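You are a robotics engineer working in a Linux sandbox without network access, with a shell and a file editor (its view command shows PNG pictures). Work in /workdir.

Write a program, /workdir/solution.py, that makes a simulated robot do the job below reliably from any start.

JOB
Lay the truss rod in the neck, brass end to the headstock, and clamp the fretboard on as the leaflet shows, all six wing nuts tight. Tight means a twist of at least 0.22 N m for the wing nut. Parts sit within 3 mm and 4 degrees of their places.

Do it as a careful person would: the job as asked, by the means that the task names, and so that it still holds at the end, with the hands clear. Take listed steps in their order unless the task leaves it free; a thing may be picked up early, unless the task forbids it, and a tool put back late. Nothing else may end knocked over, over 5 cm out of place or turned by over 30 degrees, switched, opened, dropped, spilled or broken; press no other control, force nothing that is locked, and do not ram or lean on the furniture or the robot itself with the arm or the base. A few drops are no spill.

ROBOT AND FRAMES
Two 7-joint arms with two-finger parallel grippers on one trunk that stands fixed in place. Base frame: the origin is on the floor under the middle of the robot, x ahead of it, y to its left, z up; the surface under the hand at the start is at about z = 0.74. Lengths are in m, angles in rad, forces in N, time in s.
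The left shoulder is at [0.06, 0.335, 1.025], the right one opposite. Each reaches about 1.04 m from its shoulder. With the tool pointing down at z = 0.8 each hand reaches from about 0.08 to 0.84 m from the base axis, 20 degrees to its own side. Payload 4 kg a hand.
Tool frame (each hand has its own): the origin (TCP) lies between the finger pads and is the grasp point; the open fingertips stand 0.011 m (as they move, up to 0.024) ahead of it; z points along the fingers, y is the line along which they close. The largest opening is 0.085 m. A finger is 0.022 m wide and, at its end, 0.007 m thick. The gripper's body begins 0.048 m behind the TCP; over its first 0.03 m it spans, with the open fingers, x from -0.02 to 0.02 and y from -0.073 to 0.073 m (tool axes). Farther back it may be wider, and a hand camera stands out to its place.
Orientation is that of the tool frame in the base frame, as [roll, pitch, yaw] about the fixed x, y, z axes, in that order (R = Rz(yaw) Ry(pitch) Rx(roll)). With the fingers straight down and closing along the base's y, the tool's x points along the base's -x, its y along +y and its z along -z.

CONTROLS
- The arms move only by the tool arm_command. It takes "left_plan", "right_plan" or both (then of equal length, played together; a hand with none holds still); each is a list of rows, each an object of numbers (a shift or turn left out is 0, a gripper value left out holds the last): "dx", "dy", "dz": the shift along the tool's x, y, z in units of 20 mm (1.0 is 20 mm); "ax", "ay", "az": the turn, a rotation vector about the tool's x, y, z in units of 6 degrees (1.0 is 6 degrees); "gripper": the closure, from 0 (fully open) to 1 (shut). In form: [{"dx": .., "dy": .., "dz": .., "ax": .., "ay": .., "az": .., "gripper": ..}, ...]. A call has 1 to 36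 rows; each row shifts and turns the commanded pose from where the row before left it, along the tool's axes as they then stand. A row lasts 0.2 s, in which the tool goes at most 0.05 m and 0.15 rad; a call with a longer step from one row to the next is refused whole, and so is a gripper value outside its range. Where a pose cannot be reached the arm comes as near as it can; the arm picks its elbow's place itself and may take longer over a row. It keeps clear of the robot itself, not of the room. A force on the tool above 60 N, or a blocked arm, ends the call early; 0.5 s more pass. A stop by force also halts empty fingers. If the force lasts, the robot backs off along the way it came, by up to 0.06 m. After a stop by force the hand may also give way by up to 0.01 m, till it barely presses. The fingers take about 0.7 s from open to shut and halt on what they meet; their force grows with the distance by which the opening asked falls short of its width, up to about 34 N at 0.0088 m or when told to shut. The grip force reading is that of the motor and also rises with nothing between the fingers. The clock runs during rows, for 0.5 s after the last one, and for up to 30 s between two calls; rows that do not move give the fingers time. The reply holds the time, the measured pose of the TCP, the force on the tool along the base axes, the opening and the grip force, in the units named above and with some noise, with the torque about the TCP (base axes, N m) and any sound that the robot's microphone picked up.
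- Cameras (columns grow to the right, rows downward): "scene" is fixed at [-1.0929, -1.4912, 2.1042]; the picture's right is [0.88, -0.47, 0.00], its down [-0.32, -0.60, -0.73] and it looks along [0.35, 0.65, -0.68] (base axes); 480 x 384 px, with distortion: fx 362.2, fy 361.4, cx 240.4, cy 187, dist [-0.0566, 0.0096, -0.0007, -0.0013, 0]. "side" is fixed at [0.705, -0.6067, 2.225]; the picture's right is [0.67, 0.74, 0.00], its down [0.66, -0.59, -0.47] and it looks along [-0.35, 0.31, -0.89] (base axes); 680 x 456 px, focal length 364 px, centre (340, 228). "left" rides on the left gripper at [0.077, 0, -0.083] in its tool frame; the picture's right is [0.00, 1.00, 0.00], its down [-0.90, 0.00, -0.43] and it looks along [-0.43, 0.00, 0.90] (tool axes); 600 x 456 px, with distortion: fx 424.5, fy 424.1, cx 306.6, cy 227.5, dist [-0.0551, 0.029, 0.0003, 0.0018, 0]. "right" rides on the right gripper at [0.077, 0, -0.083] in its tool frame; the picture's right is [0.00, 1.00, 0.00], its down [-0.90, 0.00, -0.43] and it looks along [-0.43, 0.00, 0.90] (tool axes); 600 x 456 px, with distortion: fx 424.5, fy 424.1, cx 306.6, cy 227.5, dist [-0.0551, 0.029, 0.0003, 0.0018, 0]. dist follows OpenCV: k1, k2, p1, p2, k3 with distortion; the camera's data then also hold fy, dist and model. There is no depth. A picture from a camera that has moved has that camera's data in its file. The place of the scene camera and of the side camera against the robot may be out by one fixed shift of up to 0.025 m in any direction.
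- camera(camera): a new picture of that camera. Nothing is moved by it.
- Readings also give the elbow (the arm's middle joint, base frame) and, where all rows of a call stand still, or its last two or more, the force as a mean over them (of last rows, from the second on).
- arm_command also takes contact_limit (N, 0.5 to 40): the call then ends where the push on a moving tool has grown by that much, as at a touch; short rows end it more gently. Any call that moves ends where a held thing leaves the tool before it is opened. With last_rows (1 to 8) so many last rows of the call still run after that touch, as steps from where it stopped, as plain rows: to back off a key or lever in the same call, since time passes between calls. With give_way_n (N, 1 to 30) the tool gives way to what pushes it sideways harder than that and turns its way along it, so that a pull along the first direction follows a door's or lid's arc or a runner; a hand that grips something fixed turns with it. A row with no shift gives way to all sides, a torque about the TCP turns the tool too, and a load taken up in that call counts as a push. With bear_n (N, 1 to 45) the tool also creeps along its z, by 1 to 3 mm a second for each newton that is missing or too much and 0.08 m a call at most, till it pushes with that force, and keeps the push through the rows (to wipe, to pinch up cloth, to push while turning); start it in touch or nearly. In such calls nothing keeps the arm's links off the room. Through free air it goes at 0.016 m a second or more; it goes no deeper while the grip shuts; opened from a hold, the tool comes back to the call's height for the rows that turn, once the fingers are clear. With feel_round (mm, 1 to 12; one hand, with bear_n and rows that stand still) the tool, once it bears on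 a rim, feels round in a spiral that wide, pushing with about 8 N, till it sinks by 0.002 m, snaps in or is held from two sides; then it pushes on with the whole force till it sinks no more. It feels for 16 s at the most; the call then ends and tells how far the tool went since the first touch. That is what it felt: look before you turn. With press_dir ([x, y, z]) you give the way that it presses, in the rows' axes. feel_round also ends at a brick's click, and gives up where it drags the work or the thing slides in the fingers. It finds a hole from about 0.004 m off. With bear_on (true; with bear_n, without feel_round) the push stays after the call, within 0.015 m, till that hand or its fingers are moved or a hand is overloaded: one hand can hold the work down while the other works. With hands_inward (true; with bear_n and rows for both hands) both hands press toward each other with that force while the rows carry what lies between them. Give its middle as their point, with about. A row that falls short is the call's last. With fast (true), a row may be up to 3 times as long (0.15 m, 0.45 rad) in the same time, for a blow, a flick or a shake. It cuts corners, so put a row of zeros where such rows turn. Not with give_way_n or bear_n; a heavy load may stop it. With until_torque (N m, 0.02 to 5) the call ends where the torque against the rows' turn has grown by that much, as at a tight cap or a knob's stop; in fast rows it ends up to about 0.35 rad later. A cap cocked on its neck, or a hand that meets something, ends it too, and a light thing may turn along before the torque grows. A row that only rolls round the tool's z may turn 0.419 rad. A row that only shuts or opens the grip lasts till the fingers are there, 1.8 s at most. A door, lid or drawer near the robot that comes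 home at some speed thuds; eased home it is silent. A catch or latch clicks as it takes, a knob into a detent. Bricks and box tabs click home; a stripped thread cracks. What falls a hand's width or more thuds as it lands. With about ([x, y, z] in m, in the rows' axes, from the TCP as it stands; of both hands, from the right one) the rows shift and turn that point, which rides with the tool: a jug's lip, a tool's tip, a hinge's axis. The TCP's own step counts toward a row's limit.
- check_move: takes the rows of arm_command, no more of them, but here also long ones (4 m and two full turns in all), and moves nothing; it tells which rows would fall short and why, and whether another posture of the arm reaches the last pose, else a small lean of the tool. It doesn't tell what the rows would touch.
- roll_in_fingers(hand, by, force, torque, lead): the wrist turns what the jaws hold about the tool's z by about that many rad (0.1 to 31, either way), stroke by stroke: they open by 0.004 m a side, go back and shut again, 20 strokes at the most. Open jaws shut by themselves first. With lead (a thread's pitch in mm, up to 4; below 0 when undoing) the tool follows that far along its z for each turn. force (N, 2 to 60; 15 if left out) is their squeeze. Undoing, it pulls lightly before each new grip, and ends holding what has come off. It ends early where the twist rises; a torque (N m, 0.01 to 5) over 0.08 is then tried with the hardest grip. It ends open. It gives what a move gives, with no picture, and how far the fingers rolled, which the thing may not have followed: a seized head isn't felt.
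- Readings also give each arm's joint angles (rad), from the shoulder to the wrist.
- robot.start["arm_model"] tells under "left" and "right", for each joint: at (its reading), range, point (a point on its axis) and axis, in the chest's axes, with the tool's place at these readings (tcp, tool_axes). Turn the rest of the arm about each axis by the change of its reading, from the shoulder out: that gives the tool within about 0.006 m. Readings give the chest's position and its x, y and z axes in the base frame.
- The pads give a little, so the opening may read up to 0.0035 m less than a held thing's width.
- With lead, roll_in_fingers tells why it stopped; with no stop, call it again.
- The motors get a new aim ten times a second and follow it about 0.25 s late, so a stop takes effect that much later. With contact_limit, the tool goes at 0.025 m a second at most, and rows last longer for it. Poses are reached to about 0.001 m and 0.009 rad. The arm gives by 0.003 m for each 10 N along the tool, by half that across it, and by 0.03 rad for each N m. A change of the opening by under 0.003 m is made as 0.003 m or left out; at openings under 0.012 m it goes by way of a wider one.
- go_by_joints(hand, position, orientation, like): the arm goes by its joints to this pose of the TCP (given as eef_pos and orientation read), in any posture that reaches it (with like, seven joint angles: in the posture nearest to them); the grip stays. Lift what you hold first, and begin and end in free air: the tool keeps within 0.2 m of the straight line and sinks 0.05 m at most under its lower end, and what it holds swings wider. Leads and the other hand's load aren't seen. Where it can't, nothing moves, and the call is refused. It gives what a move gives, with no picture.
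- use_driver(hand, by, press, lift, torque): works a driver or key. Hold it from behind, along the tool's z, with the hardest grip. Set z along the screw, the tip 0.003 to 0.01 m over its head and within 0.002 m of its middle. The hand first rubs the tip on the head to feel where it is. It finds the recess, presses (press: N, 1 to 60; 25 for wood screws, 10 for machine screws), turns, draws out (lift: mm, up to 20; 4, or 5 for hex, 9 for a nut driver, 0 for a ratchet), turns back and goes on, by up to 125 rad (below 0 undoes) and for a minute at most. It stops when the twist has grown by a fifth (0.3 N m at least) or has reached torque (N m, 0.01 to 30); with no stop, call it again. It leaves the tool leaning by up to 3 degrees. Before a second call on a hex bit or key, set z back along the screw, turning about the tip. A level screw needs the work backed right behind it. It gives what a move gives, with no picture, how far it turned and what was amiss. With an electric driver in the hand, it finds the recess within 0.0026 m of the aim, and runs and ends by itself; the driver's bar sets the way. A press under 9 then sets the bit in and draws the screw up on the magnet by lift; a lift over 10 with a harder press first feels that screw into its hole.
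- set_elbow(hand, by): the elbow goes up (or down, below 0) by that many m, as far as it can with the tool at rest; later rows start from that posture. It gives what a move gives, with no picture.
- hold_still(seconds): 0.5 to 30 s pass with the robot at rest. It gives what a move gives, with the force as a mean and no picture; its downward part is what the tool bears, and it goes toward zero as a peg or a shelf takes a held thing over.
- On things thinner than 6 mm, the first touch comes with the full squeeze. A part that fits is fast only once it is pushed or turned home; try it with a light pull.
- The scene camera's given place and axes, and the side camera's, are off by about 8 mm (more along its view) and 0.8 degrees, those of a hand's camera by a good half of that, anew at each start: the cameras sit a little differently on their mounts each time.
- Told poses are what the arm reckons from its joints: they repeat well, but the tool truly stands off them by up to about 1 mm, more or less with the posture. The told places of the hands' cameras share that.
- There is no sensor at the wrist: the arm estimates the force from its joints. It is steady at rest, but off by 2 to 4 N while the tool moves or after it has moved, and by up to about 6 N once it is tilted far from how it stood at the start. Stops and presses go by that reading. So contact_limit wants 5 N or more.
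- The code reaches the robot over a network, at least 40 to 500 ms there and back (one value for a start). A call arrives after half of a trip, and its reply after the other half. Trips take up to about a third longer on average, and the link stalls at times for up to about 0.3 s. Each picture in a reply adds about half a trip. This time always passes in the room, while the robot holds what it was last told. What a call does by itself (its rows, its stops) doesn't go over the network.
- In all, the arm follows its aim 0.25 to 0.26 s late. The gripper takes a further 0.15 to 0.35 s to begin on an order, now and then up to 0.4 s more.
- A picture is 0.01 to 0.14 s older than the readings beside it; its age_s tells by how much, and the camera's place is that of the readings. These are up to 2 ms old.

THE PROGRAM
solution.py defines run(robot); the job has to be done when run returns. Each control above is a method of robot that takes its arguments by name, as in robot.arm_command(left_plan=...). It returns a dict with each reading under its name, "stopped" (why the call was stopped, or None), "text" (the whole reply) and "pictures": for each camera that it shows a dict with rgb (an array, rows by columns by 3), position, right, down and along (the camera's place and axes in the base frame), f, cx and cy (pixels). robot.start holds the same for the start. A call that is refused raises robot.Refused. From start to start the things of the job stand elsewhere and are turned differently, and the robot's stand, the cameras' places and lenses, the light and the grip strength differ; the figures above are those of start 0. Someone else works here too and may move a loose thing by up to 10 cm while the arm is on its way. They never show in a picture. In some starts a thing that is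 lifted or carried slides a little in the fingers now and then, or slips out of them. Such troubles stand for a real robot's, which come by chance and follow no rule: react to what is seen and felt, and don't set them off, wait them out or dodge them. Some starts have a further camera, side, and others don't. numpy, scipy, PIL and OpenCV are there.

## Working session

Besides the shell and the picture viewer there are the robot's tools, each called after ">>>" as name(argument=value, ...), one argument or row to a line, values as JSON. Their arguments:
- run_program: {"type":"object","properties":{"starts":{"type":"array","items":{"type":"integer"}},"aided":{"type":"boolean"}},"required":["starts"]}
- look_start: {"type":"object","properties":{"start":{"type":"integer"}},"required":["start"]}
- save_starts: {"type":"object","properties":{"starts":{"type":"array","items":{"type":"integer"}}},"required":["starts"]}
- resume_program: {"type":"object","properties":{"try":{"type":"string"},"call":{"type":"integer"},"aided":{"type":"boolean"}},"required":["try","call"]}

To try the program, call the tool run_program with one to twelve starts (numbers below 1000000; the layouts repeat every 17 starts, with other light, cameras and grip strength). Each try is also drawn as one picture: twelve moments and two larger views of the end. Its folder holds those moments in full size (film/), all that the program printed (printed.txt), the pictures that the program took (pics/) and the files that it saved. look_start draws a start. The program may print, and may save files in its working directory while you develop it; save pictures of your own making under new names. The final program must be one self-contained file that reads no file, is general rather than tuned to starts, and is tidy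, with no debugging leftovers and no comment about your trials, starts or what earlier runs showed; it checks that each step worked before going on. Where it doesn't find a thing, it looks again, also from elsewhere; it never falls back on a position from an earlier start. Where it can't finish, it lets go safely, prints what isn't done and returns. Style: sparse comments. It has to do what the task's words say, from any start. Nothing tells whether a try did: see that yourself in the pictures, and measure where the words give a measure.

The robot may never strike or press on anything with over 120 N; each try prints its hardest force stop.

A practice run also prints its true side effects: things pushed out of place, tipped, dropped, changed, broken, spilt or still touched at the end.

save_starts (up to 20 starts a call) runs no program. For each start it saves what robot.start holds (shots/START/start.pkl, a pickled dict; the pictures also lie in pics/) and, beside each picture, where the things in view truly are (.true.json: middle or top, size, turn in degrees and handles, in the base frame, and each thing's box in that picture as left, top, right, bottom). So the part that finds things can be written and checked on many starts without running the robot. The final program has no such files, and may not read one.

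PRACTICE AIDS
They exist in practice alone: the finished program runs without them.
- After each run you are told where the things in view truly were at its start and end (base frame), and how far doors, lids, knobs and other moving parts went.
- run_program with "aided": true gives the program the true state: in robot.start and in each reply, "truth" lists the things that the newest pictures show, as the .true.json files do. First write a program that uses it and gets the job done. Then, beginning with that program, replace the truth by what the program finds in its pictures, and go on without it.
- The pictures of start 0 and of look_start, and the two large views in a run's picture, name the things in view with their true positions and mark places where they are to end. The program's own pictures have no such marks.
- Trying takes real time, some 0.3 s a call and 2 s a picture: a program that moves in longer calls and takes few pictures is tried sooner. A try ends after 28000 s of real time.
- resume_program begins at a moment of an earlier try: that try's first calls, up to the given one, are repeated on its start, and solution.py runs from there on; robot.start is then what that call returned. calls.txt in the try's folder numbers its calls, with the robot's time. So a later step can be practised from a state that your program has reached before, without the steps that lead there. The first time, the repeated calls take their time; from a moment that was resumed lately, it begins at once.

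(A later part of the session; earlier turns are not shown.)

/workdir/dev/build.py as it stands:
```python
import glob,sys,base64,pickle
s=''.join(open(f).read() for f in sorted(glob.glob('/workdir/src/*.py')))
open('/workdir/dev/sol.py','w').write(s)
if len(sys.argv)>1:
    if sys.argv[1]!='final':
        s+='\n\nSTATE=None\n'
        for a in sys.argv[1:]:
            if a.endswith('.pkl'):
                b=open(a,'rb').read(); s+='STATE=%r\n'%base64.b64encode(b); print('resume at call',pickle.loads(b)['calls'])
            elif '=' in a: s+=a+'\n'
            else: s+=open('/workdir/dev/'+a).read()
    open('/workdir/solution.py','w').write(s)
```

```bash
cd /workdir && ls && ls src dev && wc -l src/* && python3 dev/build.py rec.py go.py && tail -30 solution.py
```

```text
data
dev
pics
runs
shots
solution.py
src
start0
view
dev:
build.py
cal0.pkl
ed.py
full.py
geo.py
go.py
gstat.py
gstat2.py
kin.py
lib0.py
m1.py
m10.py
m2.py
m3.py
m4.py
m5.py
m6.py
m7.py
m8.py
m9.py
mont.py
nutfits.pkl
off.py
rec.py
sol.py
t1.py
t10.py
t11.py
t12.py
t13.py
t14.py
t15.py
t16.py
t17.py
t18.py
t19.py
t2.py
t20.py
t21.py
t22.py
t23.py
t24.py
t25.py
t26.py
t27.py
t28.py
t29.py
t3.py
t30.py
t31.py
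t32.py
t33.py
t34.py
t35.py
t36.py
t37.py
t38.py
t39.py
t4.py
t40.py
t41.py
t42.py
t43.py
t44.py
t45.py
t46.py
t47.py
t48.py
t49.py
t5.py
t50.py
t51.py
t52.py
t53.py
t54.py
t55.py
t6.py
t60.py
t61.py
t62.py
t63.py
t64.py
t65.py
t66.py
t67.py
t68.py
t69.py
t7.py
t70.py
t71.py
t72.py
t73.py
t74.py
t75.py
t76.py
t77.py
t78.py
t79.py
t8.py
t80.py
t81.py
t82.py
t9.py
truths.py
vm.py
vs.py
x1.py
x2.py
x3.py
x4.py
x5.py
x6.py
x7.py
x8.py
x9.py
zoom.py

src:
a_geometry.py
b_views.py
c_parts.py
d_find.py
e_arm.py
f_cell.py
g_handle.py
h_job.py
   180 src/a_geometry.py
   268 src/b_views.py
   190 src/c_parts.py
   336 src/d_find.py
   233 src/e_arm.py
   258 src/f_cell.py
   428 src/g_handle.py
   266 src/h_job.py
  2159 total
        LASTFIT[0]=f(*a,**k); return LASTFIT[0]
    globals()[name]=g
for _n in('refine','fit_nut','fit_askew','fit_pin'): _keep(_n)
_D=[1,1,1,57,57,57]
wrap_method(Arm,'feel_round',lambda s,b,r,*a,**k:print('   [%d] felt round: moved %s'%(CALLS[0],s.tool[:3,3]-b)),lambda s,*a,**k:s.tool[:3,3])
wrap_method(Cell,'unwind',lambda s,b,r,arm:print('   [%d] unwound %s %s -> %s at %s'%(CALLS[0],arm.name,b,arm.reading('joint angles'),arm.tool[:3,3].round())),lambda s,arm:arm.reading('joint angles'))
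wrap_method(Cell,'take_stock',lambda s,b,r,v:print('   [%d] stock'%CALLS[0],' '.join('%s(%.0f,%.0f,%.0f)'%(t.part.name.split()[-1][:4],*t.middle) for t in s.things if not t.fitted)))
wrap_method(Handler,'locate',lambda s,b,r,t:(not r or LASTFIT[0][1]<.7 or norm(t.middle-b)>8) and print('   [%d] locate %s %s share %.2f at %s moved %.1f'%(CALLS[0],t.part.name,r,LASTFIT[0][1],t.middle.round(),norm(t.middle-b))),lambda s,t:t.middle)
wrap_method(Handler,'fit_load',lambda s,b,r,arm,v:print('   [%d] in hand, %d views: share %.2f slid %.1f %s'%(CALLS[0],len(v),r[1],arm.load.part.apart(r[0],arm.load.pose),(difference(inv(arm.tool)@r[0],arm.in_hand)*_D).round(1))))
wrap_method(Handler,'lower',lambda s,b,r,arm,goal,e:print('   [%d] lowered %s: off %s F %s'%(CALLS[0],r,(arm.load.pose-goal)[:3,3].round(1),arm.force)))
wrap_method(Job,'seated',lambda s,b,r,t,goal,sl:print('   [%d] seated %s %s share %.2f off %.1f %s'%(CALLS[0],t.part.name,r,LASTFIT[0][1],t.part.apart(LASTFIT[0][0],goal),(difference(LASTFIT[0][0],goal)*_D).round(1))))
wrap_method(Job,'stroke',lambda s,b,r,nut,pace:(r or pace<.3) and print('   [%d] stroke: tight %s turned %.2f T %.2f opening %.1f height %.1f'%(CALLS[0],r,(b-nut.pose[2,3])/PITCH*6.28,s.nearest(nut.middle).reading('ft_torque')[2],s.nearest(nut.middle).opening,nut.pose[2,3]-s.jig[2,3]-BAR_TOP)),lambda s,nut,pace:nut.pose[2,3])
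wrap_method(Handler,'push_clear',lambda s,b,r,t:print('> push %s %s from %s to %s'%(t.part.name,r,b.round(),t.middle.round())),lambda s,t:t.middle)
wrap_method(Handler,'drag',lambda s,b,r,t,k=None:print('> drag %s %s from %s to %s'%(t.part.name,r,b.round(),t.middle.round())),lambda s,t,k=None:t.middle)
wrap_method(Job,'review',lambda s,b,r,n:print('> review nut: kept %s %s share %.2f'%(n in s.things,desc(n.pose),LASTFIT[0][1])))

wrap_method(Arm,'feel',lambda s,b,r,way,*a,**k:k.get('step')==0.5 and print('     grazed after %.1f F %s'%(r,s.force)))

wrap_method(Job,'fit_on_stud',lambda s,b,r,v,n:print('   [%d] on stud: share %.2f z %.1f'%(CALLS[0],r[1],r[0][2,3]-s.jig[2,3]-BAR_TOP)))
LAST=globals().get('LAST',99)
def run(robot):
    import traceback
    try:
        job=restore(Job,robot) if STATE else Job(robot)
        steps=list(job.steps())[getattr(job,'step_no',-1)+1:LAST+1]
        while steps and job.attempt(steps[0][1]): steps.pop(0)
        job.withdraw()
        print('END t=%.0f calls %d'%(job.readings['t'],CALLS[0]), 'NOT DONE %d'%len(steps) if steps else 'done')
    except Exception as e:
        print(traceback.format_exc()); print('STOPPED crash',repr(e))
```

```bash
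cd /workdir && cat src/h_job.py
```

```text
# ---------------------------------------------------------------- the job

# A nut counts as tight at this twist (N m; the reading is rough), or where its wings pry the jaws this far open.
TIGHT, PRIED = 0.7, 17.6


class Job(Handler):
    def __init__(self, robot):
        super().__init__(robot)
        self.tried, self.offered = [], None

    def on_neck(self, x, y, z, pitch=0.0, yaw=0.0):
        return self.jig @ frame((x, y, z), rot(Z * yaw) @ rot(Y * pitch))

    def choose(self, part, place):
        """The loose part that lies nearest to a place, of those that have been tried least often."""
        def rank(thing):
            tries = sum(kind is part and norm(thing.middle - spot) < 20 for kind, spot in self.tried)
            return tries, part is PIN and thing.vague and not thing.taken, norm(thing.middle - place)

        thing = min(self.loose(part), key=rank, default=None)
        if thing is None:
            raise Trouble(f"no loose {part.name} is to be seen")
        self.tried.append((part, thing.middle))
        return thing

    def fetch(self, part, goals, height, drop=1.5):
        """Take a part and hold it at that height over the goal that suits best. The fingers stop short by drop."""
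        goals = [shifted(self.jig @ goal, Z * drop) for goal in goals]
        thing = self.choose(part, goals[0][:3, 3])
        plan = self.prepare(thing, lambda: self.plan(thing, goals))
        self.take(thing, plan)
        goal = shifted(plan.goal, -Z * drop)
        self.offered = thing, goal
        self.travel(plan.arm, shifted(goal, Z * height) @ inv(plan.arm.in_hand))
        return plan.arm, goal

    def put(self, part, goals, entry, drop=1.5):
        """Put a part onto its pins or into its hole, which it meets at the height entry over its goal."""
        arm, goal = self.fetch(part, goals, entry + 10, drop)
        for again in range(3):
            self.measure(arm, again)
            if self.lower(arm, goal, entry):
                return self.leave(arm, goal)
            arm.move(shifted(goal, Z * (entry + 10)) @ inv(arm.in_hand), step=5)
        raise Trouble(f"the {part.name} does not go down")

    def leave(self, arm, goal):
        thing = arm.load
        self.let_go(arm)
        if not self.seated(thing, goal, 0.6):
            raise Trouble(f"the {thing.part.name} does not lie in its place")

    def seated(self, thing, goal, slant):
        """Look from the side whether a thing lies in its place."""
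        part, point, expected = thing.part, goal[:3, 3], goal
        lay, thing.pose = thing.pose, goal
        distance, across = (380, self.jig[:3, 0]) if part.long else (200, 0 * X)
        views = self.inspect(self.nearest(point), point, distance, (slant,), [thing], across)
        studs = [box.placed(self.jig) for box in STUD_BOXES]
        if part.long:
            # From this far the whole picture may be off by a few mm.
            marks, place = (NECK, self.jig) if part is ROD else (part.edges, goal)
            found = search(views, marks, place, (6, 2, 0, 0, 0, 0), studs, self.jig)
            expected = refine(views, marks, found, (2, 1, 0, 0, 0, 0.002), studs, (3, 2))[0] @ inv(place) @ goal
        hidden = studs + [box.placed(shifted(self.jig, -Z * 3.5)) for box in JIG_BOXES]
        pose, share = refine(views, part.edges, expected, (1, 0.5, 3, 0.002, 0.01, 0.003), hidden)
        off = carry(pose, part.cloud) - carry(expected, part.cloud)
        seen = share > (0.7 if part in (FRETBOARD, CAUL) else 0.4)  # what lies under these has much the same outline
        thing.fitted = seen and norm(off[:, :2]).max() < 3 and -5 < off[:, 2].min() and off[:, 2].max() < 3
        thing.pose = goal if thing.fitted else lay
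        if len(self.fitted(PIN)) == 2:
            self.things = [other for other in self.things if other not in self.loose(PIN)]
        return thing.fitted

    def lay_rod(self):
        arm, goal = self.fetch(ROD, [frame(X * np.mean(CHANNEL[:2]))], 24, 9)
        self.measure(arm)

        def tool(x, z, pitch):
            return self.on_neck(CHANNEL[0] + x, 0, z, -pitch * DEG) @ frame((212.5, 0, 9)) @ inv(arm.in_hand)

        arm.move(tool(5, 3, 1.5), step=5)
        arm.square_up(tool(5, 3, 1.5))
        along, across = self.jig[:3, :2].T
        arm.slide([across * y - Z * z for y, z in ((0, 2), (0, 4), (1, 5), (0, 5), (-1, 5), (-1, 6), (0, 6), (0, 7))])
        arm.slide([-along * x for x in (2, 4, 5, 6)])
        arm.play([shifted(tool(-0.5, -4, pitch), across * y)
                  for pitch, y in zip(np.linspace(1.4, 0.2, 12), itertools.cycle((0, 0.8, 0, -0.8)))], contact_limit=10)
        arm.feel(-Z * 2.5)
        self.leave(arm, goal)

    def start_nut(self, stud):
        """Stand a nut up, put it on a stud and turn it till it has taken the thread."""
        top = carry(self.jig, stud)
        arm, nut = self.nearest(top), self.choose(NUT, top)
        goals = [self.on_neck(*stud, yaw=yaw * DEG) for yaw in range(0, 360, 30)]
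        plan = self.prepare(nut, lambda: tilt_of(nut.pose) < 0.1 and self.plan(nut, goals, [BY_HUB], [arm], DEG))
        self.take(nut, plan)
        axes = hand_axes(arm.bearing(top) + 2.55)
        tool = frame(top - axes @ arm.in_hand[:3, 3], axes)
        self.travel(arm, shifted(tool, Z * 15))
        if self.measure(arm) > 2.5:
            raise Trouble("a wing nut has slid in the fingers")
        self.clear_for(arm)
        arm.move(frame(top + Z * 3 - axes @ arm.in_hand[:3, 3], axes), step=5)
        arm.feel(-Z * 9, 8)
        if nut.pose[2, 3] - top[2] > -2:
            arm.feel_round(2)
        first = heading(arm.tool)
        arm.play(arm.turning(5.1, 0.3, nut.pose[:3, 3]), bear_n=6)
        height, turned = nut.pose[2, 3], (first - heading(arm.tool)) % (2 * np.pi)
        arm.slide([Z * z for z in (1, 2, 3, 4, 4)])
        if nut.pose[2, 3] > height + 2:
            raise Trouble("a wing nut does not take the thread")
        arm.slide([-Z * 2.5] * 2)
        arm.load, nut.fitted = None, True
        nut.pose = flat(*top[:2], top[2] - LEAD_IN - PITCH * turned / (2 * np.pi), heading(nut.pose))
        return nut

    def nut_on(self, stud):
        return next((nut for nut in self.fitted(NUT) if norm(nut.middle - carry(self.jig, stud)) < 25), None)

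    def fit_on_stud(self, views, nut):
        seat = self.jig[2, 3] + BAR_TOP
        starts = [flat(*nut.pose[:2, 3], seat + z, yaw * DEG) for z in (1, 4, 7) for yaw in range(0, 180, 12)]
        return best(refine(views, NUT_EDGES, start, (1, 1, 2, 0, 0, 0.1)) for start in starts)

    def review(self, nut):
        """Look whether a nut is still on its stud, and how it stands there."""
        views = self.inspect(self.nearest(nut.middle), nut.middle, 180, (0, 0.6), [nut])
        pose, share = self.fit_on_stud(views, nut)
        if share > 0.5:
            nut.pose = find_wings(views, pose)
        elif views:
            self.things.remove(nut)

    def stroke(self, nut, pace):
        """Take a nut on its stud by the hub and turn it by up to half a turn. Returns whether it is tight."""
        arm, seat = self.nearest(nut.middle), self.jig[2, 3] + BAR_TOP
        bearing = arm.bearing(nut.middle)
        ahead = 1.0 + wrap(heading(nut.pose) - bearing - 1.0, np.pi)
        tool = frame(carry(nut.pose, Z * (2.5 + fingertip(BY_HUB.width))), hand_axes(bearing + ahead))
        if norm(arm.aim[:3, 3] - tool[:3, 3]) > 6:
            self.clear_for(arm)
            self.travel(arm, shifted(tool, Z * 25), opening=50)
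            arm.move(tool, step=8)
        poses = [arm.aim, *arm.turning(-arm.side * (arm.twist(arm.aim) - arm.twist(tool))), tool]
        arm.play([*poses, tool], [50] * len(poses) + [0])
        if not 12 < arm.opening < 30:
            self.release(nut)
            self.review(nut)
            raise Trouble("the jaws do not get hold of a wing nut on its stud")
        idle = max(arm.torque, 0)

        def turned():
            return wrap(heading(tool) - heading(arm.tool) - 2) + 2

        def tight():
            return arm.torque > idle + TIGHT or arm.opening > PRIED

        if not tight() and arm.play(arm.turning(min(np.pi, ahead + 2.4), pace), until_torque=0.5):
            for _ in range(12):
                if tight() or turned() > ahead + 2.5:
                    break
                arm.play(arm.turning(0.045))
        height = max(nut.pose[2, 3] - PITCH * turned() / (2 * np.pi), seat)
        nut.pose = flat(*nut.pose[:2, 3], height, heading(arm.tool) + 0.47 * tight())
        return tight()

    def release(self, nut):
        arm = self.nearest(nut.middle)
        arm.jaws(50)
        arm.move(shifted(arm.aim, Z * 25))

    def run_down(self, stud):
        """Screw a nut down till it is just clear of its bar, so that the bar stays level."""
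        nut = self.nut_on(stud) or self.start_nut(stud)
        for _ in range(14):
            if nut.pose[2, 3] < self.jig[2, 3] + BAR_TOP + PITCH or self.stroke(nut, 0.39):
                break
        self.release(nut)

    def tighten(self, stud):
        if not self.nut_on(stud):
            self.run_down(stud)
        nut = self.nut_on(stud)
        tight = any(self.stroke(nut, 0.09) for _ in range(12))
        self.release(nut)
        if not tight:
            raise Trouble("a wing nut does not get tight")

    def check_clamp(self):
        """Look the clamp over. A nut that is not plainly seen on its stud is tried again by hand."""
        middle = carry(self.jig, Z * BAR_TOP)
        views = self.inspect(self.nearest(middle), middle, 350, skip=self.things)
        for stud in STUDS:
            nut = self.nut_on(stud)
            if not nut or self.fit_on_stud(views, nut)[1] < 0.65:
                self.tighten(stud)

    def steps(self):
        step = functools.partial

        def places(point, yaws):
            return [flat(*point, yaw * DEG) for yaw in yaws]

        yield "finding the jig and the parts", self.set_up
        yield "laying the truss rod", self.lay_rod
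        for hole in PIN_HOLES:
            upright = places(hole + Z * PIN_TOP, range(0, 360, 15))
            goals = [goal @ end for goal in upright for end in (np.eye(4), PIN_FLIP)]
            yield "setting the locating pins", step(self.put, PIN, goals, 30 - PIN_TOP, 3.5)
        yield "laying the fretboard", step(self.put, FRETBOARD, places(Z * 6, [0]), PIN_TOP, 8)
        yield "laying the caul", step(self.put, CAUL, places(Z * 30, [0, 180]), PIN_TOP - 6)
        for x in STUDS[::2, 0]:
            yield "laying the clamp bars", step(self.put, BAR, places((x, 0, BAR_TOP), [90, -90]), STUD_TOP - 30)
        for stud in STUDS:
            yield "screwing on the wing nuts", step(self.run_down, stud)
        for stud in STUDS[[3, 2, 1, 0, 5, 4, 3, 2, 1, 0]]:
            yield "tightening the wing nuts", step(self.tighten, stud)
        yield "checking the clamp", self.check_clamp

    def recover(self):
        """Empty the hands and look again. Returns whether the part that was let go last lies in its place after all."""
        offered, self.offered = not (self.left.load or self.right.load) and self.offered, None
        for arm in self.arms:
            self.unload(arm)
        if offered and self.seated(*offered, 0.3):
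            return True
        if self.bench:
            self.take_stock(self.survey())
        return False

    def attempt(self, step, tries=12):
        """Returns whether the step got done."""
        self.offered = None
        for again in range(tries):
            try:
                if not (again and self.recover()):
                    step()
                return True
            except SETBACKS as trouble:
                print(f"Setback: {trouble}.")
        return False

    def withdraw(self):
        for arm in self.arms:
            with contextlib.suppress(*SETBACKS):
                self.unload(arm)
            with contextlib.suppress(*SETBACKS):
                if arm.load:
                    arm.feel(Z * (self.level - arm.tool[2, 3]), 8, 4)
                    self.let_go(arm)
                self.park(arm)


def run(robot):
    job = Job(robot)
    steps = list(job.steps())
    while steps and job.attempt(steps[0][1]):
        steps.pop(0)
    job.withdraw()
    print(f"Not done: {', '.join(dict.fromkeys(name for name, _ in steps))}." if steps else "Done.")
```

>>> run_program(
  starts=[79,80,81,82,83,84,85,86,87,88,89,90],
)

```text
start 79: the program ran to its end; ended at 2248 s after 1103 calls; force stops 0; side effects: none; picture: runs/066_start79/film.png
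truly, at the start (base frame, m): blue truss rod middle [0.758, 0.32, 0.745], turned -92.0 degrees; slotted rosewood fretboard middle [0.691, 0.346, 0.76], turned -87.0 degrees; long maple caul middle [0.68, -0.14, 0.752], turned -90.0 degrees; brass locating pin middle [0.579, -0.248, 0.766], turned -85.0 degrees; brass locating pin middle [0.584, -0.303, 0.766], turned -85.0 degrees; red clamp bar middle [0.751, 0.024, 0.746], turned -8.0 degrees; red clamp bar middle [0.747, -0.163, 0.746], turned -9.0 degrees; red clamp bar middle [0.745, -0.344, 0.746], turned -1.0 degrees; wing nut middle [0.906, -0.16, 0.748], turned -153.0 degrees; wing nut middle [0.486, -0.253, 0.757], turned -19.0 degrees; wing nut middle [0.377, -0.428, 0.748], turned 42.0 degrees; wing nut middle [0.656, -0.435, 0.748], turned 124.0 degrees; wing nut middle [0.592, -0.202, 0.757], turned 160.0 degrees; wing nut board middle [0.534, -0.28, 0.75], turned -85.0 degrees; neck clamping jig middle [0.557, 0.19, 0.79], turned -90.0 degrees; short brace middle [0.567, -0.564, 0.745], turned 0.0 degrees
truly, at the end (base frame, m): blue truss rod middle [0.557, 0.114, 0.783], turned -90.0 degrees; slotted rosewood fretboard middle [0.557, 0.104, 0.791], turned -90.0 degrees; long maple caul middle [0.557, 0.106, 0.806], turned -90.0 degrees; red clamp bar middle [0.557, 0.255, 0.824], turned -90.0 degrees; red clamp bar middle [0.557, -0.045, 0.824], turned -90.0 degrees; red clamp bar middle [0.557, 0.104, 0.824], turned -90.0 degrees; wing nut middle [0.51, 0.105, 0.84], turned 74.0 degrees; wing nut middle [0.604, -0.045, 0.84], turned -100.0 degrees; wing nut middle [0.51, 0.255, 0.84], turned 86.0 degrees; wing nut middle [0.604, 0.105, 0.84], turned 44.0 degrees; wing nut middle [0.604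, 0.255, 0.84], turned 42.0 degrees; wing nut middle [0.51, -0.045, 0.84], turned 136.0 degrees; short tone bar middle [0.432, -0.608, 0.747], turned 2.0 degrees; long tone bar middle [0.442, -0.652, 0.747], turned -1.0 degrees; short brace middle [0.567, -0.564, 0.745], turned 0.0 degrees; red-marked cross brace middle [0.497, -0.698, 0.747], turned 0.0 degrees
Setback: the clamp bar slipped out of the fingers. [261]
Setback: the wing nut slipped out of the fingers. [405]
Setback: the wing nut slipped out of the fingers. [505]
Setback: the wing nut slipped out of the fingers. [552]
END t=2248 calls 1103 done [1103]

start 80: the program ran to its end; ended at 2194 s after 1095 calls; force stops 0; side effects: none; picture: runs/066_start80/film.png
truly, at the start (base frame, m): blue truss rod middle [0.765, 0.197, 0.745], turned -90.0 degrees; slotted rosewood fretboard middle [0.702, 0.203, 0.76], turned -87.0 degrees; long maple caul middle [0.68, -0.351, 0.752], turned -89.0 degrees; brass locating pin middle [0.594, -0.373, 0.766], turned -88.0 degrees; brass locating pin middle [0.596, -0.429, 0.766], turned -88.0 degrees; red clamp bar middle [0.741, -0.134, 0.746], turned 179.0 degrees; red clamp bar middle [0.896, -0.381, 0.746], turned -50.0 degrees; red clamp bar middle [0.749, -0.464, 0.746], turned 4.0 degrees; wing nut middle [0.422, -0.346, 0.748], turned 79.0 degrees; wing nut middle [0.902, -0.468, 0.748], turned 89.0 degrees; wing nut middle [0.554, -0.567, 0.748], turned -87.0 degrees; wing nut middle [0.344, -0.082, 0.748], turned -97.0 degrees; wing nut middle [0.757, -0.354, 0.748], turned 0.0 degrees; neck clamping jig middle [0.557, 0.04, 0.79], turned -90.0 degrees; wing nut board middle [0.547, -0.402, 0.75], turned -88.0 degrees
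truly, at the end (base frame, m): blue truss rod middle [0.557, -0.035, 0.783], turned -90.0 degrees; slotted rosewood fretboard middle [0.557, -0.045, 0.791], turned -90.0 degrees; long maple caul middle [0.557, -0.044, 0.806], turned 90.0 degrees; brass locating pin middle [0.569, 0.15, 0.792], turned -30.0 degrees; red clamp bar middle [0.557, -0.195, 0.824], turned 89.0 degrees; red clamp bar middle [0.557, 0.105, 0.824], turned -90.0 degrees; red clamp bar middle [0.557, -0.045, 0.824], turned 90.0 degrees; wing nut middle [0.51, 0.105, 0.84], turned 82.0 degrees; wing nut middle [0.604, 0.105, 0.84], turned 29.0 degrees; black speed knob middle [0.429, 0.661, 0.747], turned -90.0 degrees; black speed knob middle [0.367, 0.673, 0.747], turned -90.0 degrees; black speed knob middle [0.429, 0.723, 0.747], turned -90.0 degrees; hardware board middle [0.562, 0.685, 0.75], turned -90.0 degrees; black speed knob middle [0.367, 0.735, 0.747], turned -90.0 degrees; cream switch disc middle [0.542, 0.733, 0.758], turned -90.0 degrees; short tone bar middle [0.432, -0.758, 0.747], turned 2.0 degrees
Setback: the clamp bar has moved. [212]
Setback: a wing nut has slid in the fingers. [424]
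Setback: the wing nut slipped out of the fingers. [506]
Setback: the wing nut slipped out of the fingers. [736]
END t=2194 calls 1095 done [1095]

start 81: the program ran to its end; ended at 1930 s after 930 calls; force stops 0; side effects: none; picture: runs/066_start81/film.png
truly, at the start (base frame, m): blue truss rod middle [0.774, 0.214, 0.745], turned -91.0 degrees; slotted rosewood fretboard middle [0.687, 0.204, 0.76], turned -89.0 degrees; long maple caul middle [0.69, -0.348, 0.752], turned -92.0 degrees; brass locating pin middle [0.6, -0.392, 0.766], turned -90.0 degrees; brass locating pin middle [0.6, -0.448, 0.766], turned -90.0 degrees; red clamp bar middle [0.758, -0.104, 0.746], turned 6.0 degrees; red clamp bar middle [0.842, -0.372, 0.746], turned 112.0 degrees; red clamp bar middle [0.866, -0.452, 0.746], turned 98.0 degrees; wing nut middle [0.386, -0.14, 0.748], turned -92.0 degrees; wing nut middle [0.528, -0.597, 0.748], turned 76.0 degrees; wing nut middle [0.616, -0.537, 0.748], turned 95.0 degrees; wing nut board middle [0.552, -0.42, 0.75], turned -90.0 degrees; neck clamping jig middle [0.557, 0.04, 0.79], turned -90.0 degrees; short brace middle [0.567, -0.714, 0.745], turned 0.0 degrees; short brace middle [0.587, -0.758, 0.745], turned 3.0 degrees; short tone bar middle [0.432, -0.758, 0.747], turned 2.0 degrees
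truly, at the end (base frame, m): blue truss rod middle [0.557, -0.036, 0.783], turned -90.0 degrees; slotted rosewood fretboard middle [0.557, -0.045, 0.791], turned -90.0 degrees; long maple caul middle [0.558, -0.045, 0.806], turned -90.0 degrees; brass locating pin middle [0.569, 0.15, 0.792], turned -37.0 degrees; red clamp bar middle [0.557, -0.194, 0.824], turned -90.0 degrees; red clamp bar middle [0.557, -0.044, 0.824], turned 90.0 degrees; red clamp bar middle [0.557, 0.105, 0.824], turned 90.0 degrees; wing nut middle [0.604, 0.105, 0.84], turned 17.0 degrees; wing nut middle [0.51, 0.105, 0.84], turned 74.0 degrees; hardware board middle [0.562, 0.685, 0.75], turned -90.0 degrees; wing nut board middle [0.552, -0.42, 0.75], turned -90.0 degrees; short tone bar middle [0.432, -0.758, 0.747], turned 2.0 degrees; long tone bar middle [0.442, -0.802, 0.747], turned -1.0 degrees; red-marked cross brace middle [0.497, -0.848, 0.747], turned 0.0 degrees; short brace middle [0.607, -0.802, 0.745], turned -2.0 degrees
END t=1930 calls 930 done [930]

start 82: the program ran to its end; ended at 1958 s after 918 calls; force stops 0; side effects: none; picture: runs/066_start82/film.png
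truly, at the start (base frame, m): blue truss rod middle [0.759, 0.336, 0.745], turned -88.0 degrees; slotted rosewood fretboard middle [0.684, 0.377, 0.76], turned -94.0 degrees; long maple caul middle [0.689, -0.146, 0.752], turned -93.0 degrees; brass locating pin middle [0.584, -0.244, 0.766], turned -85.0 degrees; brass locating pin middle [0.589, -0.3, 0.766], turned -85.0 degrees; red clamp bar middle [0.757, 0.01, 0.746], turned 0.0 degrees; red clamp bar middle [0.757, -0.145, 0.746], turned 0.0 degrees; red clamp bar middle [0.836, -0.226, 0.746], turned -34.0 degrees; wing nut middle [0.489, -0.405, 0.748], turned 160.0 degrees; wing nut middle [0.587, -0.18, 0.75], turned 15.0 degrees; wing nut middle [0.57, -0.372, 0.748], turned 35.0 degrees; wing nut middle [0.757, -0.352, 0.748], turned -93.0 degrees; wing nut middle [0.351, -0.322, 0.748], turned 16.0 degrees; wing nut middle [0.431, -0.15, 0.748], turned 13.0 degrees; neck clamping jig middle [0.557, 0.19, 0.79], turned -90.0 degrees; wing nut board middle [0.539, -0.276, 0.75], turned -85.0 degrees
truly, at the end (base frame, m): slotted rosewood fretboard middle [0.557, 0.105, 0.791], turned -90.0 degrees; long maple caul middle [0.557, 0.106, 0.806], turned -90.0 degrees; red clamp bar middle [0.558, -0.045, 0.824], turned 89.0 degrees; red clamp bar middle [0.558, 0.105, 0.824], turned -90.0 degrees; red clamp bar middle [0.556, 0.255, 0.824], turned -89.0 degrees; wing nut middle [0.604, 0.255, 0.84], turned 46.0 degrees; wing nut middle [0.604, -0.045, 0.84], turned 83.0 degrees; wing nut middle [0.604, 0.105, 0.84], turned -165.0 degrees; wing nut middle [0.51, 0.255, 0.84], turned 71.0 degrees; wing nut middle [0.51, 0.105, 0.84], turned 79.0 degrees; wing nut middle [0.51, -0.045, 0.84], turned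 132.0 degrees; short tone bar middle [0.432, -0.608, 0.747], turned 2.0 degrees; long tone bar middle [0.442, -0.652, 0.747], turned -1.0 degrees; short brace middle [0.567, -0.564, 0.745], turned 0.0 degrees; red-marked cross brace middle [0.497, -0.698, 0.747], turned 0.0 degrees; short brace middle [0.587, -0.608, 0.745], turned 3.0 degrees
Setback: the wing nut slipped out of the fingers. [568]
END t=1958 calls 918 done [918]

start 83: the program ran to its end; ended at 2427 s after 1038 calls; force stops 0; side effects: none; picture: runs/066_start83/film.png
truly, at the start (base frame, m): blue truss rod middle [0.762, 0.235, 0.745], turned -90.0 degrees; slotted rosewood fretboard middle [0.699, 0.291, 0.76], turned -86.0 degrees; long maple caul middle [0.682, -0.285, 0.752], turned -93.0 degrees; brass locating pin middle [0.6, -0.342, 0.766], turned -90.0 degrees; brass locating pin middle [0.6, -0.398, 0.766], turned -90.0 degrees; red clamp bar middle [0.75, -0.128, 0.746], turned 1.0 degrees; red clamp bar middle [0.799, -0.325, 0.746], turned -65.0 degrees; red clamp bar middle [0.916, -0.379, 0.746], turned -176.0 degrees; wing nut middle [0.438, -0.323, 0.748], turned -172.0 degrees; wing nut middle [0.781, -0.241, 0.748], turned 167.0 degrees; wing nut middle [0.397, -0.433, 0.748], turned -169.0 degrees; wing nut middle [0.584, -0.296, 0.757], turned -87.0 degrees; wing nut middle [0.531, -0.292, 0.757], turned -97.0 degrees; neck clamping jig middle [0.557, 0.09, 0.79], turned -90.0 degrees; wing nut board middle [0.552, -0.37, 0.75], turned -90.0 degrees; fretboard rest middle [0.699, 0.291, 0.748], turned -86.0 degrees
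truly, at the end (base frame, m): blue truss rod middle [0.557, 0.014, 0.783], turned -90.0 degrees; slotted rosewood fretboard middle [0.557, 0.005, 0.791], turned -90.0 degrees; long maple caul middle [0.557, 0.006, 0.806], turned -90.0 degrees; red clamp bar middle [0.556, -0.146, 0.824], turned -90.0 degrees; red clamp bar middle [0.557, 0.005, 0.824], turned -90.0 degrees; red clamp bar middle [0.557, 0.155, 0.824], turned -90.0 degrees; wing nut middle [0.51, 0.155, 0.84], turned 79.0 degrees; wing nut middle [0.604, 0.005, 0.84], turned -162.0 degrees; wing nut middle [0.604, 0.155, 0.84], turned 33.0 degrees; wing nut middle [0.604, -0.145, 0.84], turned -113.0 degrees; wing nut middle [0.51, 0.005, 0.84], turned -118.0 degrees; wing nut middle [0.51, -0.145, 0.84], turned -75.0 degrees; black speed knob middle [0.429, 0.711, 0.747], turned -90.0 degrees; short tone bar middle [0.432, -0.708, 0.747], turned 2.0 degrees; black speed knob middle [0.367, 0.723, 0.747], turned -90.0 degrees; long tone bar middle [0.442, -0.752, 0.747], turned -1.0 degrees
Setback: the wing nut is not where it was. [739]
Setback: the wing nut is not where it was. [778]
END t=2427 calls 1038 done [1038]

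start 84: the program ran to its end; ended at 2478 s after 958 calls; force stops 0; side effects: none; picture: runs/066_start84/film.png
truly, at the start (base frame, m): blue truss rod middle [0.751, 0.33, 0.745], turned -90.0 degrees; slotted rosewood fretboard middle [0.679, 0.296, 0.76], turned -92.0 degrees; long maple caul middle [0.678, -0.252, 0.752], turned -89.0 degrees; brass locating pin middle [0.6, -0.292, 0.766], turned -90.0 degrees; brass locating pin middle [0.6, -0.348, 0.766], turned -90.0 degrees; red clamp bar middle [0.751, -0.054, 0.746], turned -1.0 degrees; red clamp bar middle [0.744, -0.223, 0.746], turned 4.0 degrees; red clamp bar middle [0.878, -0.202, 0.746], turned -86.0 degrees; wing nut middle [0.57, -0.458, 0.748], turned -24.0 degrees; wing nut middle [0.404, -0.128, 0.748], turned 46.0 degrees; wing nut middle [0.805, -0.193, 0.748], turned -107.0 degrees; wing nut middle [0.788, -0.334, 0.748], turned 95.0 degrees; wing nut middle [0.846, -0.325, 0.748], turned -168.0 degrees; neck clamping jig middle [0.557, 0.14, 0.79], turned -90.0 degrees; wing nut board middle [0.552, -0.32, 0.75], turned -90.0 degrees; fretboard rest middle [0.679, 0.296, 0.748], turned -92.0 degrees
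truly, at the end (base frame, m): blue truss rod middle [0.557, 0.064, 0.783], turned -90.0 degrees; slotted rosewood fretboard middle [0.557, 0.055, 0.791], turned -90.0 degrees; long maple caul middle [0.556, 0.054, 0.806], turned -90.0 degrees; red clamp bar middle [0.557, -0.094, 0.824], turned -90.0 degrees; red clamp bar middle [0.556, 0.055, 0.824], turned -91.0 degrees; red clamp bar middle [0.556, 0.206, 0.824], turned -91.0 degrees; wing nut middle [0.604, 0.205, 0.84], turned 63.0 degrees; wing nut middle [0.51, -0.095, 0.84], turned 130.0 degrees; wing nut middle [0.604, -0.095, 0.84], turned 82.0 degrees; wing nut middle [0.604, 0.055, 0.84], turned 27.0 degrees; wing nut middle [0.51, 0.055, 0.84], turned 62.0 degrees; wing nut middle [0.51, 0.205, 0.84], turned -100.0 degrees; short tone bar middle [0.432, -0.658, 0.747], turned 2.0 degrees; long tone bar middle [0.442, -0.702, 0.747], turned -1.0 degrees; red-marked cross brace middle [0.497, -0.748, 0.747], turned 0.0 degrees; black speed knob middle [0.429, 0.761, 0.747], turned -90.0 degrees
Setback: the clamp bar has moved. [236]
END t=2478 calls 958 done [958]

start 85: the program ran to its end; ended at 2306 s after 990 calls; force stops 0; side effects: none; picture: runs/066_start85/film.png
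truly, at the start (base frame, m): blue truss rod middle [0.773, 0.376, 0.745], turned -89.0 degrees; slotted rosewood fretboard middle [0.697, 0.354, 0.76], turned -86.0 degrees; long maple caul middle [0.689, -0.137, 0.752], turned -92.0 degrees; brass locating pin middle [0.604, -0.231, 0.766], turned -88.0 degrees; brass locating pin middle [0.606, -0.287, 0.766], turned -88.0 degrees; red clamp bar middle [0.758, 0.031, 0.746], turned -8.0 degrees; red clamp bar middle [0.759, -0.156, 0.746], turned 0.0 degrees; red clamp bar middle [0.879, -0.212, 0.746], turned 5.0 degrees; wing nut middle [0.433, -0.005, 0.748], turned -54.0 degrees; wing nut middle [0.694, -0.403, 0.748], turned 45.0 degrees; wing nut middle [0.761, -0.27, 0.748], turned 4.0 degrees; wing nut middle [0.545, -0.194, 0.757], turned -39.0 degrees; wing nut middle [0.774, -0.331, 0.748], turned 120.0 degrees; wing nut board middle [0.557, -0.261, 0.75], turned -88.0 degrees; neck clamping jig middle [0.557, 0.19, 0.79], turned -90.0 degrees; short brace middle [0.567, -0.564, 0.745], turned 0.0 degrees
truly, at the end (base frame, m): blue truss rod middle [0.557, 0.114, 0.783], turned -90.0 degrees; slotted rosewood fretboard middle [0.557, 0.105, 0.791], turned -90.0 degrees; long maple caul middle [0.557, 0.105, 0.806], turned -90.0 degrees; red clamp bar middle [0.557, -0.045, 0.824], turned -90.0 degrees; red clamp bar middle [0.557, 0.104, 0.824], turned -90.0 degrees; red clamp bar middle [0.556, 0.255, 0.824], turned -91.0 degrees; wing nut middle [0.51, -0.045, 0.84], turned -67.0 degrees; wing nut middle [0.604, 0.255, 0.84], turned 34.0 degrees; wing nut middle [0.604, 0.105, 0.84], turned 50.0 degrees; wing nut middle [0.51, 0.105, 0.84], turned 69.0 degrees; wing nut middle [0.604,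 -0.045, 0.84], turned 78.0 degrees; wing nut middle [0.51, 0.255, 0.84], turned 95.0 degrees; short tone bar middle [0.432, -0.608, 0.747], turned 2.0 degrees; long tone bar middle [0.442, -0.652, 0.747], turned -1.0 degrees; short brace middle [0.567, -0.564, 0.745], turned 0.0 degrees; red-marked cross brace middle [0.497, -0.698, 0.747], turned 0.0 degrees
END t=2306 calls 990 done [990]

start 86: the program ran to its end; ended at 2292 s after 982 calls; force stops 0; side effects: none; picture: runs/066_start86/film.png
truly, at the start (base frame, m): blue truss rod middle [0.75, 0.329, 0.745], turned -89.0 degrees; slotted rosewood fretboard middle [0.679, 0.37, 0.76], turned -89.0 degrees; long maple caul middle [0.682, -0.139, 0.752], turned -91.0 degrees; brass locating pin middle [0.58, -0.224, 0.766], turned -86.0 degrees; brass locating pin middle [0.584, -0.28, 0.766], turned -86.0 degrees; red clamp bar middle [0.757, 0.01, 0.746], turned 0.0 degrees; red clamp bar middle [0.773, -0.173, 0.746], turned 179.0 degrees; red clamp bar middle [0.781, -0.378, 0.746], turned 164.0 degrees; wing nut middle [0.587, -0.412, 0.748], turned -131.0 degrees; wing nut middle [0.387, -0.269, 0.748], turned 166.0 degrees; wing nut middle [0.38, -0.386, 0.748], turned -76.0 degrees; wing nut middle [0.516, -0.24, 0.757], turned 133.0 degrees; wing nut middle [0.747, -0.063, 0.75], turned 80.0 degrees; wing nut middle [0.919, -0.142, 0.748], turned -78.0 degrees; wing nut board middle [0.534, -0.256, 0.75], turned -86.0 degrees; neck clamping jig middle [0.557, 0.19, 0.79], turned -90.0 degrees
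truly, at the end (base frame, m): blue truss rod middle [0.557, 0.114, 0.783], turned -90.0 degrees; slotted rosewood fretboard middle [0.557, 0.105, 0.791], turned -90.0 degrees; long maple caul middle [0.557, 0.105, 0.806], turned -90.0 degrees; red clamp bar middle [0.556, -0.045, 0.824], turned 89.0 degrees; red clamp bar middle [0.557, 0.106, 0.824], turned 90.0 degrees; red clamp bar middle [0.556, 0.255, 0.824], turned 90.0 degrees; wing nut middle [0.604, 0.255, 0.84], turned 44.0 degrees; wing nut middle [0.51, 0.105, 0.84], turned 66.0 degrees; wing nut middle [0.51, 0.255, 0.84], turned 93.0 degrees; wing nut middle [0.51, -0.045, 0.84], turned 129.0 degrees; wing nut middle [0.604, -0.045, 0.84], turned 83.0 degrees; wing nut middle [0.604, 0.105, 0.84], turned 22.0 degrees; short tone bar middle [0.432, -0.608, 0.747], turned 2.0 degrees; long tone bar middle [0.442, -0.652, 0.747], turned -1.0 degrees; short brace middle [0.567, -0.564, 0.745], turned 0.0 degrees; red-marked cross brace middle [0.497, -0.698, 0.747], turned 0.0 degrees
Setback: the truss rod is not where it was. [61]
END t=2292 calls 982 done [982]

start 87: the program ran to its end; ended at 2257 s after 923 calls; force stops 0; side effects: none; picture: runs/066_start87/film.png
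truly, at the start (base frame, m): blue truss rod middle [0.767, 0.287, 0.745], turned -88.0 degrees; slotted rosewood fretboard middle [0.69, 0.286, 0.76], turned -95.0 degrees; long maple caul middle [0.674, -0.21, 0.752], turned -92.0 degrees; brass locating pin middle [0.6, -0.292, 0.766], turned -90.0 degrees; brass locating pin middle [0.6, -0.348, 0.766], turned -90.0 degrees; red clamp bar middle [0.748, -0.031, 0.746], turned 7.0 degrees; red clamp bar middle [0.9, -0.297, 0.746], turned -169.0 degrees; red clamp bar middle [0.817, -0.347, 0.746], turned -26.0 degrees; wing nut middle [0.502, -0.463, 0.748], turned 50.0 degrees; wing nut middle [0.416, -0.381, 0.748], turned 71.0 degrees; wing nut middle [0.753, -0.461, 0.748], turned 152.0 degrees; wing nut middle [0.742, -0.194, 0.748], turned 116.0 degrees; wing nut middle [0.369, -0.216, 0.748], turned -84.0 degrees; wing nut middle [0.666, -0.502, 0.748], turned -155.0 degrees; wing nut board middle [0.552, -0.32, 0.75], turned -90.0 degrees; neck clamping jig middle [0.557, 0.14, 0.79], turned -90.0 degrees
truly, at the end (base frame, m): blue truss rod middle [0.556, 0.064, 0.783], turned -90.0 degrees; slotted rosewood fretboard middle [0.556, 0.055, 0.791], turned -90.0 degrees; long maple caul middle [0.556, 0.056, 0.806], turned -90.0 degrees; red clamp bar middle [0.557, -0.095, 0.824], turned 89.0 degrees; red clamp bar middle [0.557, 0.205, 0.824], turned -90.0 degrees; red clamp bar middle [0.557, 0.055, 0.824], turned -90.0 degrees; wing nut middle [0.604, 0.055, 0.84], turned -156.0 degrees; wing nut middle [0.51, 0.055, 0.84], turned 61.0 degrees; wing nut middle [0.51, 0.205, 0.84], turned 83.0 degrees; wing nut middle [0.603, -0.095, 0.84], turned 92.0 degrees; wing nut middle [0.509, -0.095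, 0.84], turned -58.0 degrees; wing nut middle [0.604, 0.205, 0.84], turned 40.0 degrees; short tone bar middle [0.432, -0.658, 0.747], turned 2.0 degrees; long tone bar middle [0.442, -0.702, 0.747], turned -1.0 degrees; short brace middle [0.587, -0.658, 0.745], turned 3.0 degrees; red-marked cross brace middle [0.497, -0.748, 0.747], turned 0.0 degrees
Setback: the wing nut is not where it was. [544]
END t=2257 calls 923 done [923]

start 88: the program ran to its end; ended at 2227 s after 959 calls; force stops 0; side effects: none; picture: runs/066_start88/film.png
truly, at the start (base frame, m): blue truss rod middle [0.753, 0.327, 0.745], turned -90.0 degrees; slotted rosewood fretboard middle [0.679, 0.334, 0.76], turned -88.0 degrees; long maple caul middle [0.667, -0.153, 0.752], turned -91.0 degrees; brass locating pin middle [0.563, -0.274, 0.766], turned -82.0 degrees; brass locating pin middle [0.571, -0.329, 0.766], turned -82.0 degrees; red clamp bar middle [0.756, 0.029, 0.746], turned 0.0 degrees; red clamp bar middle [0.727, -0.183, 0.746], turned -4.0 degrees; red clamp bar middle [0.818, -0.298, 0.746], turned 138.0 degrees; wing nut middle [0.389, -0.119, 0.748], turned -82.0 degrees; wing nut middle [0.501, -0.237, 0.757], turned -87.0 degrees; wing nut middle [0.837, -0.185, 0.748], turned -112.0 degrees; wing nut middle [0.514, -0.364, 0.757], turned 114.0 degrees; wing nut middle [0.787, -0.19, 0.748], turned 105.0 degrees; wing nut board middle [0.52, -0.308, 0.75], turned -82.0 degrees; neck clamping jig middle [0.557, 0.19, 0.79], turned -90.0 degrees; short brace middle [0.567, -0.564, 0.745], turned 0.0 degrees
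truly, at the end (base frame, m): blue truss rod middle [0.556, 0.115, 0.783], turned -90.0 degrees; slotted rosewood fretboard middle [0.556, 0.105, 0.791], turned -90.0 degrees; long maple caul middle [0.556, 0.105, 0.806], turned -90.0 degrees; red clamp bar middle [0.557, -0.045, 0.824], turned 89.0 degrees; red clamp bar middle [0.556, 0.105, 0.824], turned -89.0 degrees; red clamp bar middle [0.557, 0.255, 0.824], turned 90.0 degrees; wing nut middle [0.509, -0.045, 0.84], turned -63.0 degrees; wing nut middle [0.603, -0.045, 0.84], turned 70.0 degrees; wing nut middle [0.603, 0.255, 0.84], turned 43.0 degrees; wing nut middle [0.603, 0.105, 0.84], turned 35.0 degrees; wing nut middle [0.509, 0.255, 0.84], turned 82.0 degrees; wing nut middle [0.509, 0.105, 0.84], turned 71.0 degrees; short tone bar middle [0.432, -0.608, 0.747], turned 2.0 degrees; long tone bar middle [0.442, -0.652, 0.747], turned -1.0 degrees; short brace middle [0.567, -0.564, 0.745], turned 0.0 degrees; red-marked cross brace middle [0.497, -0.698, 0.747], turned 0.0 degrees
END t=2226 calls 959 done [959]

start 89: the program ran to its end; ended at 2282 s after 1036 calls; force stops 0; side effects: none; picture: runs/066_start89/film.png
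truly, at the start (base frame, m): blue truss rod middle [0.746, 0.335, 0.745], turned -92.0 degrees; slotted rosewood fretboard middle [0.679, 0.375, 0.76], turned -91.0 degrees; long maple caul middle [0.674, -0.137, 0.752], turned -89.0 degrees; brass locating pin middle [0.6, -0.242, 0.766], turned -90.0 degrees; brass locating pin middle [0.6, -0.298, 0.766], turned -90.0 degrees; red clamp bar middle [0.757, 0.033, 0.746], turned -178.0 degrees; red clamp bar middle [0.892, -0.2, 0.746], turned -130.0 degrees; red clamp bar middle [0.889, -0.343, 0.746], turned -117.0 degrees; wing nut middle [0.598, -0.445, 0.748], turned -92.0 degrees; wing nut middle [0.532, -0.235, 0.757], turned 3.0 degrees; wing nut middle [0.398, -0.244, 0.748], turned -75.0 degrees; wing nut middle [0.464, -0.416, 0.748], turned 0.0 degrees; wing nut middle [0.738, -0.12, 0.748], turned 106.0 degrees; wing nut middle [0.759, -0.193, 0.748], turned 56.0 degrees; neck clamping jig middle [0.557, 0.19, 0.79], turned -90.0 degrees; wing nut board middle [0.552, -0.27, 0.75], turned -90.0 degrees
truly, at the end (base frame, m): blue truss rod middle [0.557, 0.115, 0.783], turned -90.0 degrees; slotted rosewood fretboard middle [0.557, 0.105, 0.791], turned -90.0 degrees; long maple caul middle [0.556, 0.105, 0.806], turned -90.0 degrees; red clamp bar middle [0.557, 0.256, 0.824], turned -91.0 degrees; red clamp bar middle [0.557, -0.045, 0.824], turned -90.0 degrees; red clamp bar middle [0.556, 0.106, 0.824], turned -90.0 degrees; wing nut middle [0.604, 0.255, 0.84], turned 40.0 degrees; wing nut middle [0.509, -0.045, 0.84], turned 124.0 degrees; wing nut middle [0.51, 0.105, 0.84], turned -114.0 degrees; wing nut middle [0.51, 0.255, 0.84], turned 89.0 degrees; wing nut middle [0.603,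 -0.045, 0.84], turned 75.0 degrees; wing nut middle [0.604, 0.105, 0.84], turned 28.0 degrees; short tone bar middle [0.432, -0.608, 0.747], turned 2.0 degrees; long tone bar middle [0.442, -0.652, 0.747], turned -1.0 degrees; short brace middle [0.567, -0.564, 0.745], turned 0.0 degrees; red-marked cross brace middle [0.497, -0.698, 0.747], turned 0.0 degrees
Setback: the pin slipped out of the fingers. [127]
Setback: the clamp bar slipped out of the fingers. [271]
Setback: the wing nut has moved. [466]
END t=2282 calls 1036 done [1036]

start 90: the program ran to its end; ended at 1887 s after 918 calls; force stops 0; side effects: none; picture: runs/066_start90/film.png
truly, at the start (base frame, m): blue truss rod middle [0.772, 0.327, 0.745], turned -90.0 degrees; slotted rosewood fretboard middle [0.685, 0.388, 0.76], turned -90.0 degrees; long maple caul middle [0.684, -0.15, 0.752], turned -90.0 degrees; brass locating pin middle [0.591, -0.225, 0.766], turned -89.0 degrees; brass locating pin middle [0.592, -0.281, 0.766], turned -89.0 degrees; red clamp bar middle [0.741, 0.006, 0.746], turned -3.0 degrees; red clamp bar middle [0.813, -0.14, 0.746], turned 91.0 degrees; red clamp bar middle [0.888, -0.305, 0.746], turned 143.0 degrees; wing nut middle [0.396, -0.246, 0.748], turned -1.0 degrees; wing nut middle [0.387, -0.072, 0.748], turned 78.0 degrees; wing nut middle [0.337, -0.133, 0.748], turned -15.0 degrees; wing nut middle [0.764, -0.22, 0.748], turned -138.0 degrees; wing nut middle [0.569, -0.417, 0.748], turned -123.0 degrees; wing nut middle [0.75, -0.298, 0.748], turned -122.0 degrees; wing nut board middle [0.544, -0.254, 0.75], turned -89.0 degrees; neck clamping jig middle [0.557, 0.19, 0.79], turned -90.0 degrees
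truly, at the end (base frame, m): blue truss rod middle [0.556, 0.114, 0.783], turned -90.0 degrees; slotted rosewood fretboard middle [0.556, 0.105, 0.791], turned -90.0 degrees; long maple caul middle [0.556, 0.104, 0.806], turned -90.0 degrees; red clamp bar middle [0.556, -0.045, 0.824], turned -90.0 degrees; red clamp bar middle [0.557, 0.106, 0.824], turned 90.0 degrees; red clamp bar middle [0.557, 0.255, 0.824], turned 90.0 degrees; wing nut middle [0.603, 0.105, 0.84], turned 24.0 degrees; wing nut middle [0.509, -0.045, 0.84], turned 121.0 degrees; wing nut middle [0.509, 0.105, 0.84], turned -122.0 degrees; wing nut middle [0.603, -0.045, 0.84], turned -92.0 degrees; wing nut middle [0.604, 0.255, 0.84], turned 41.0 degrees; wing nut middle [0.51, 0.255, 0.84], turned 77.0 degrees; short tone bar middle [0.432, -0.608, 0.747], turned 2.0 degrees; long tone bar middle [0.442, -0.652, 0.747], turned -1.0 degrees; red-marked cross brace middle [0.497, -0.698, 0.747], turned 0.0 degrees; short brace middle [0.607, -0.652, 0.745], turned -2.0 degrees
END t=1887 calls 918 done [918]
```

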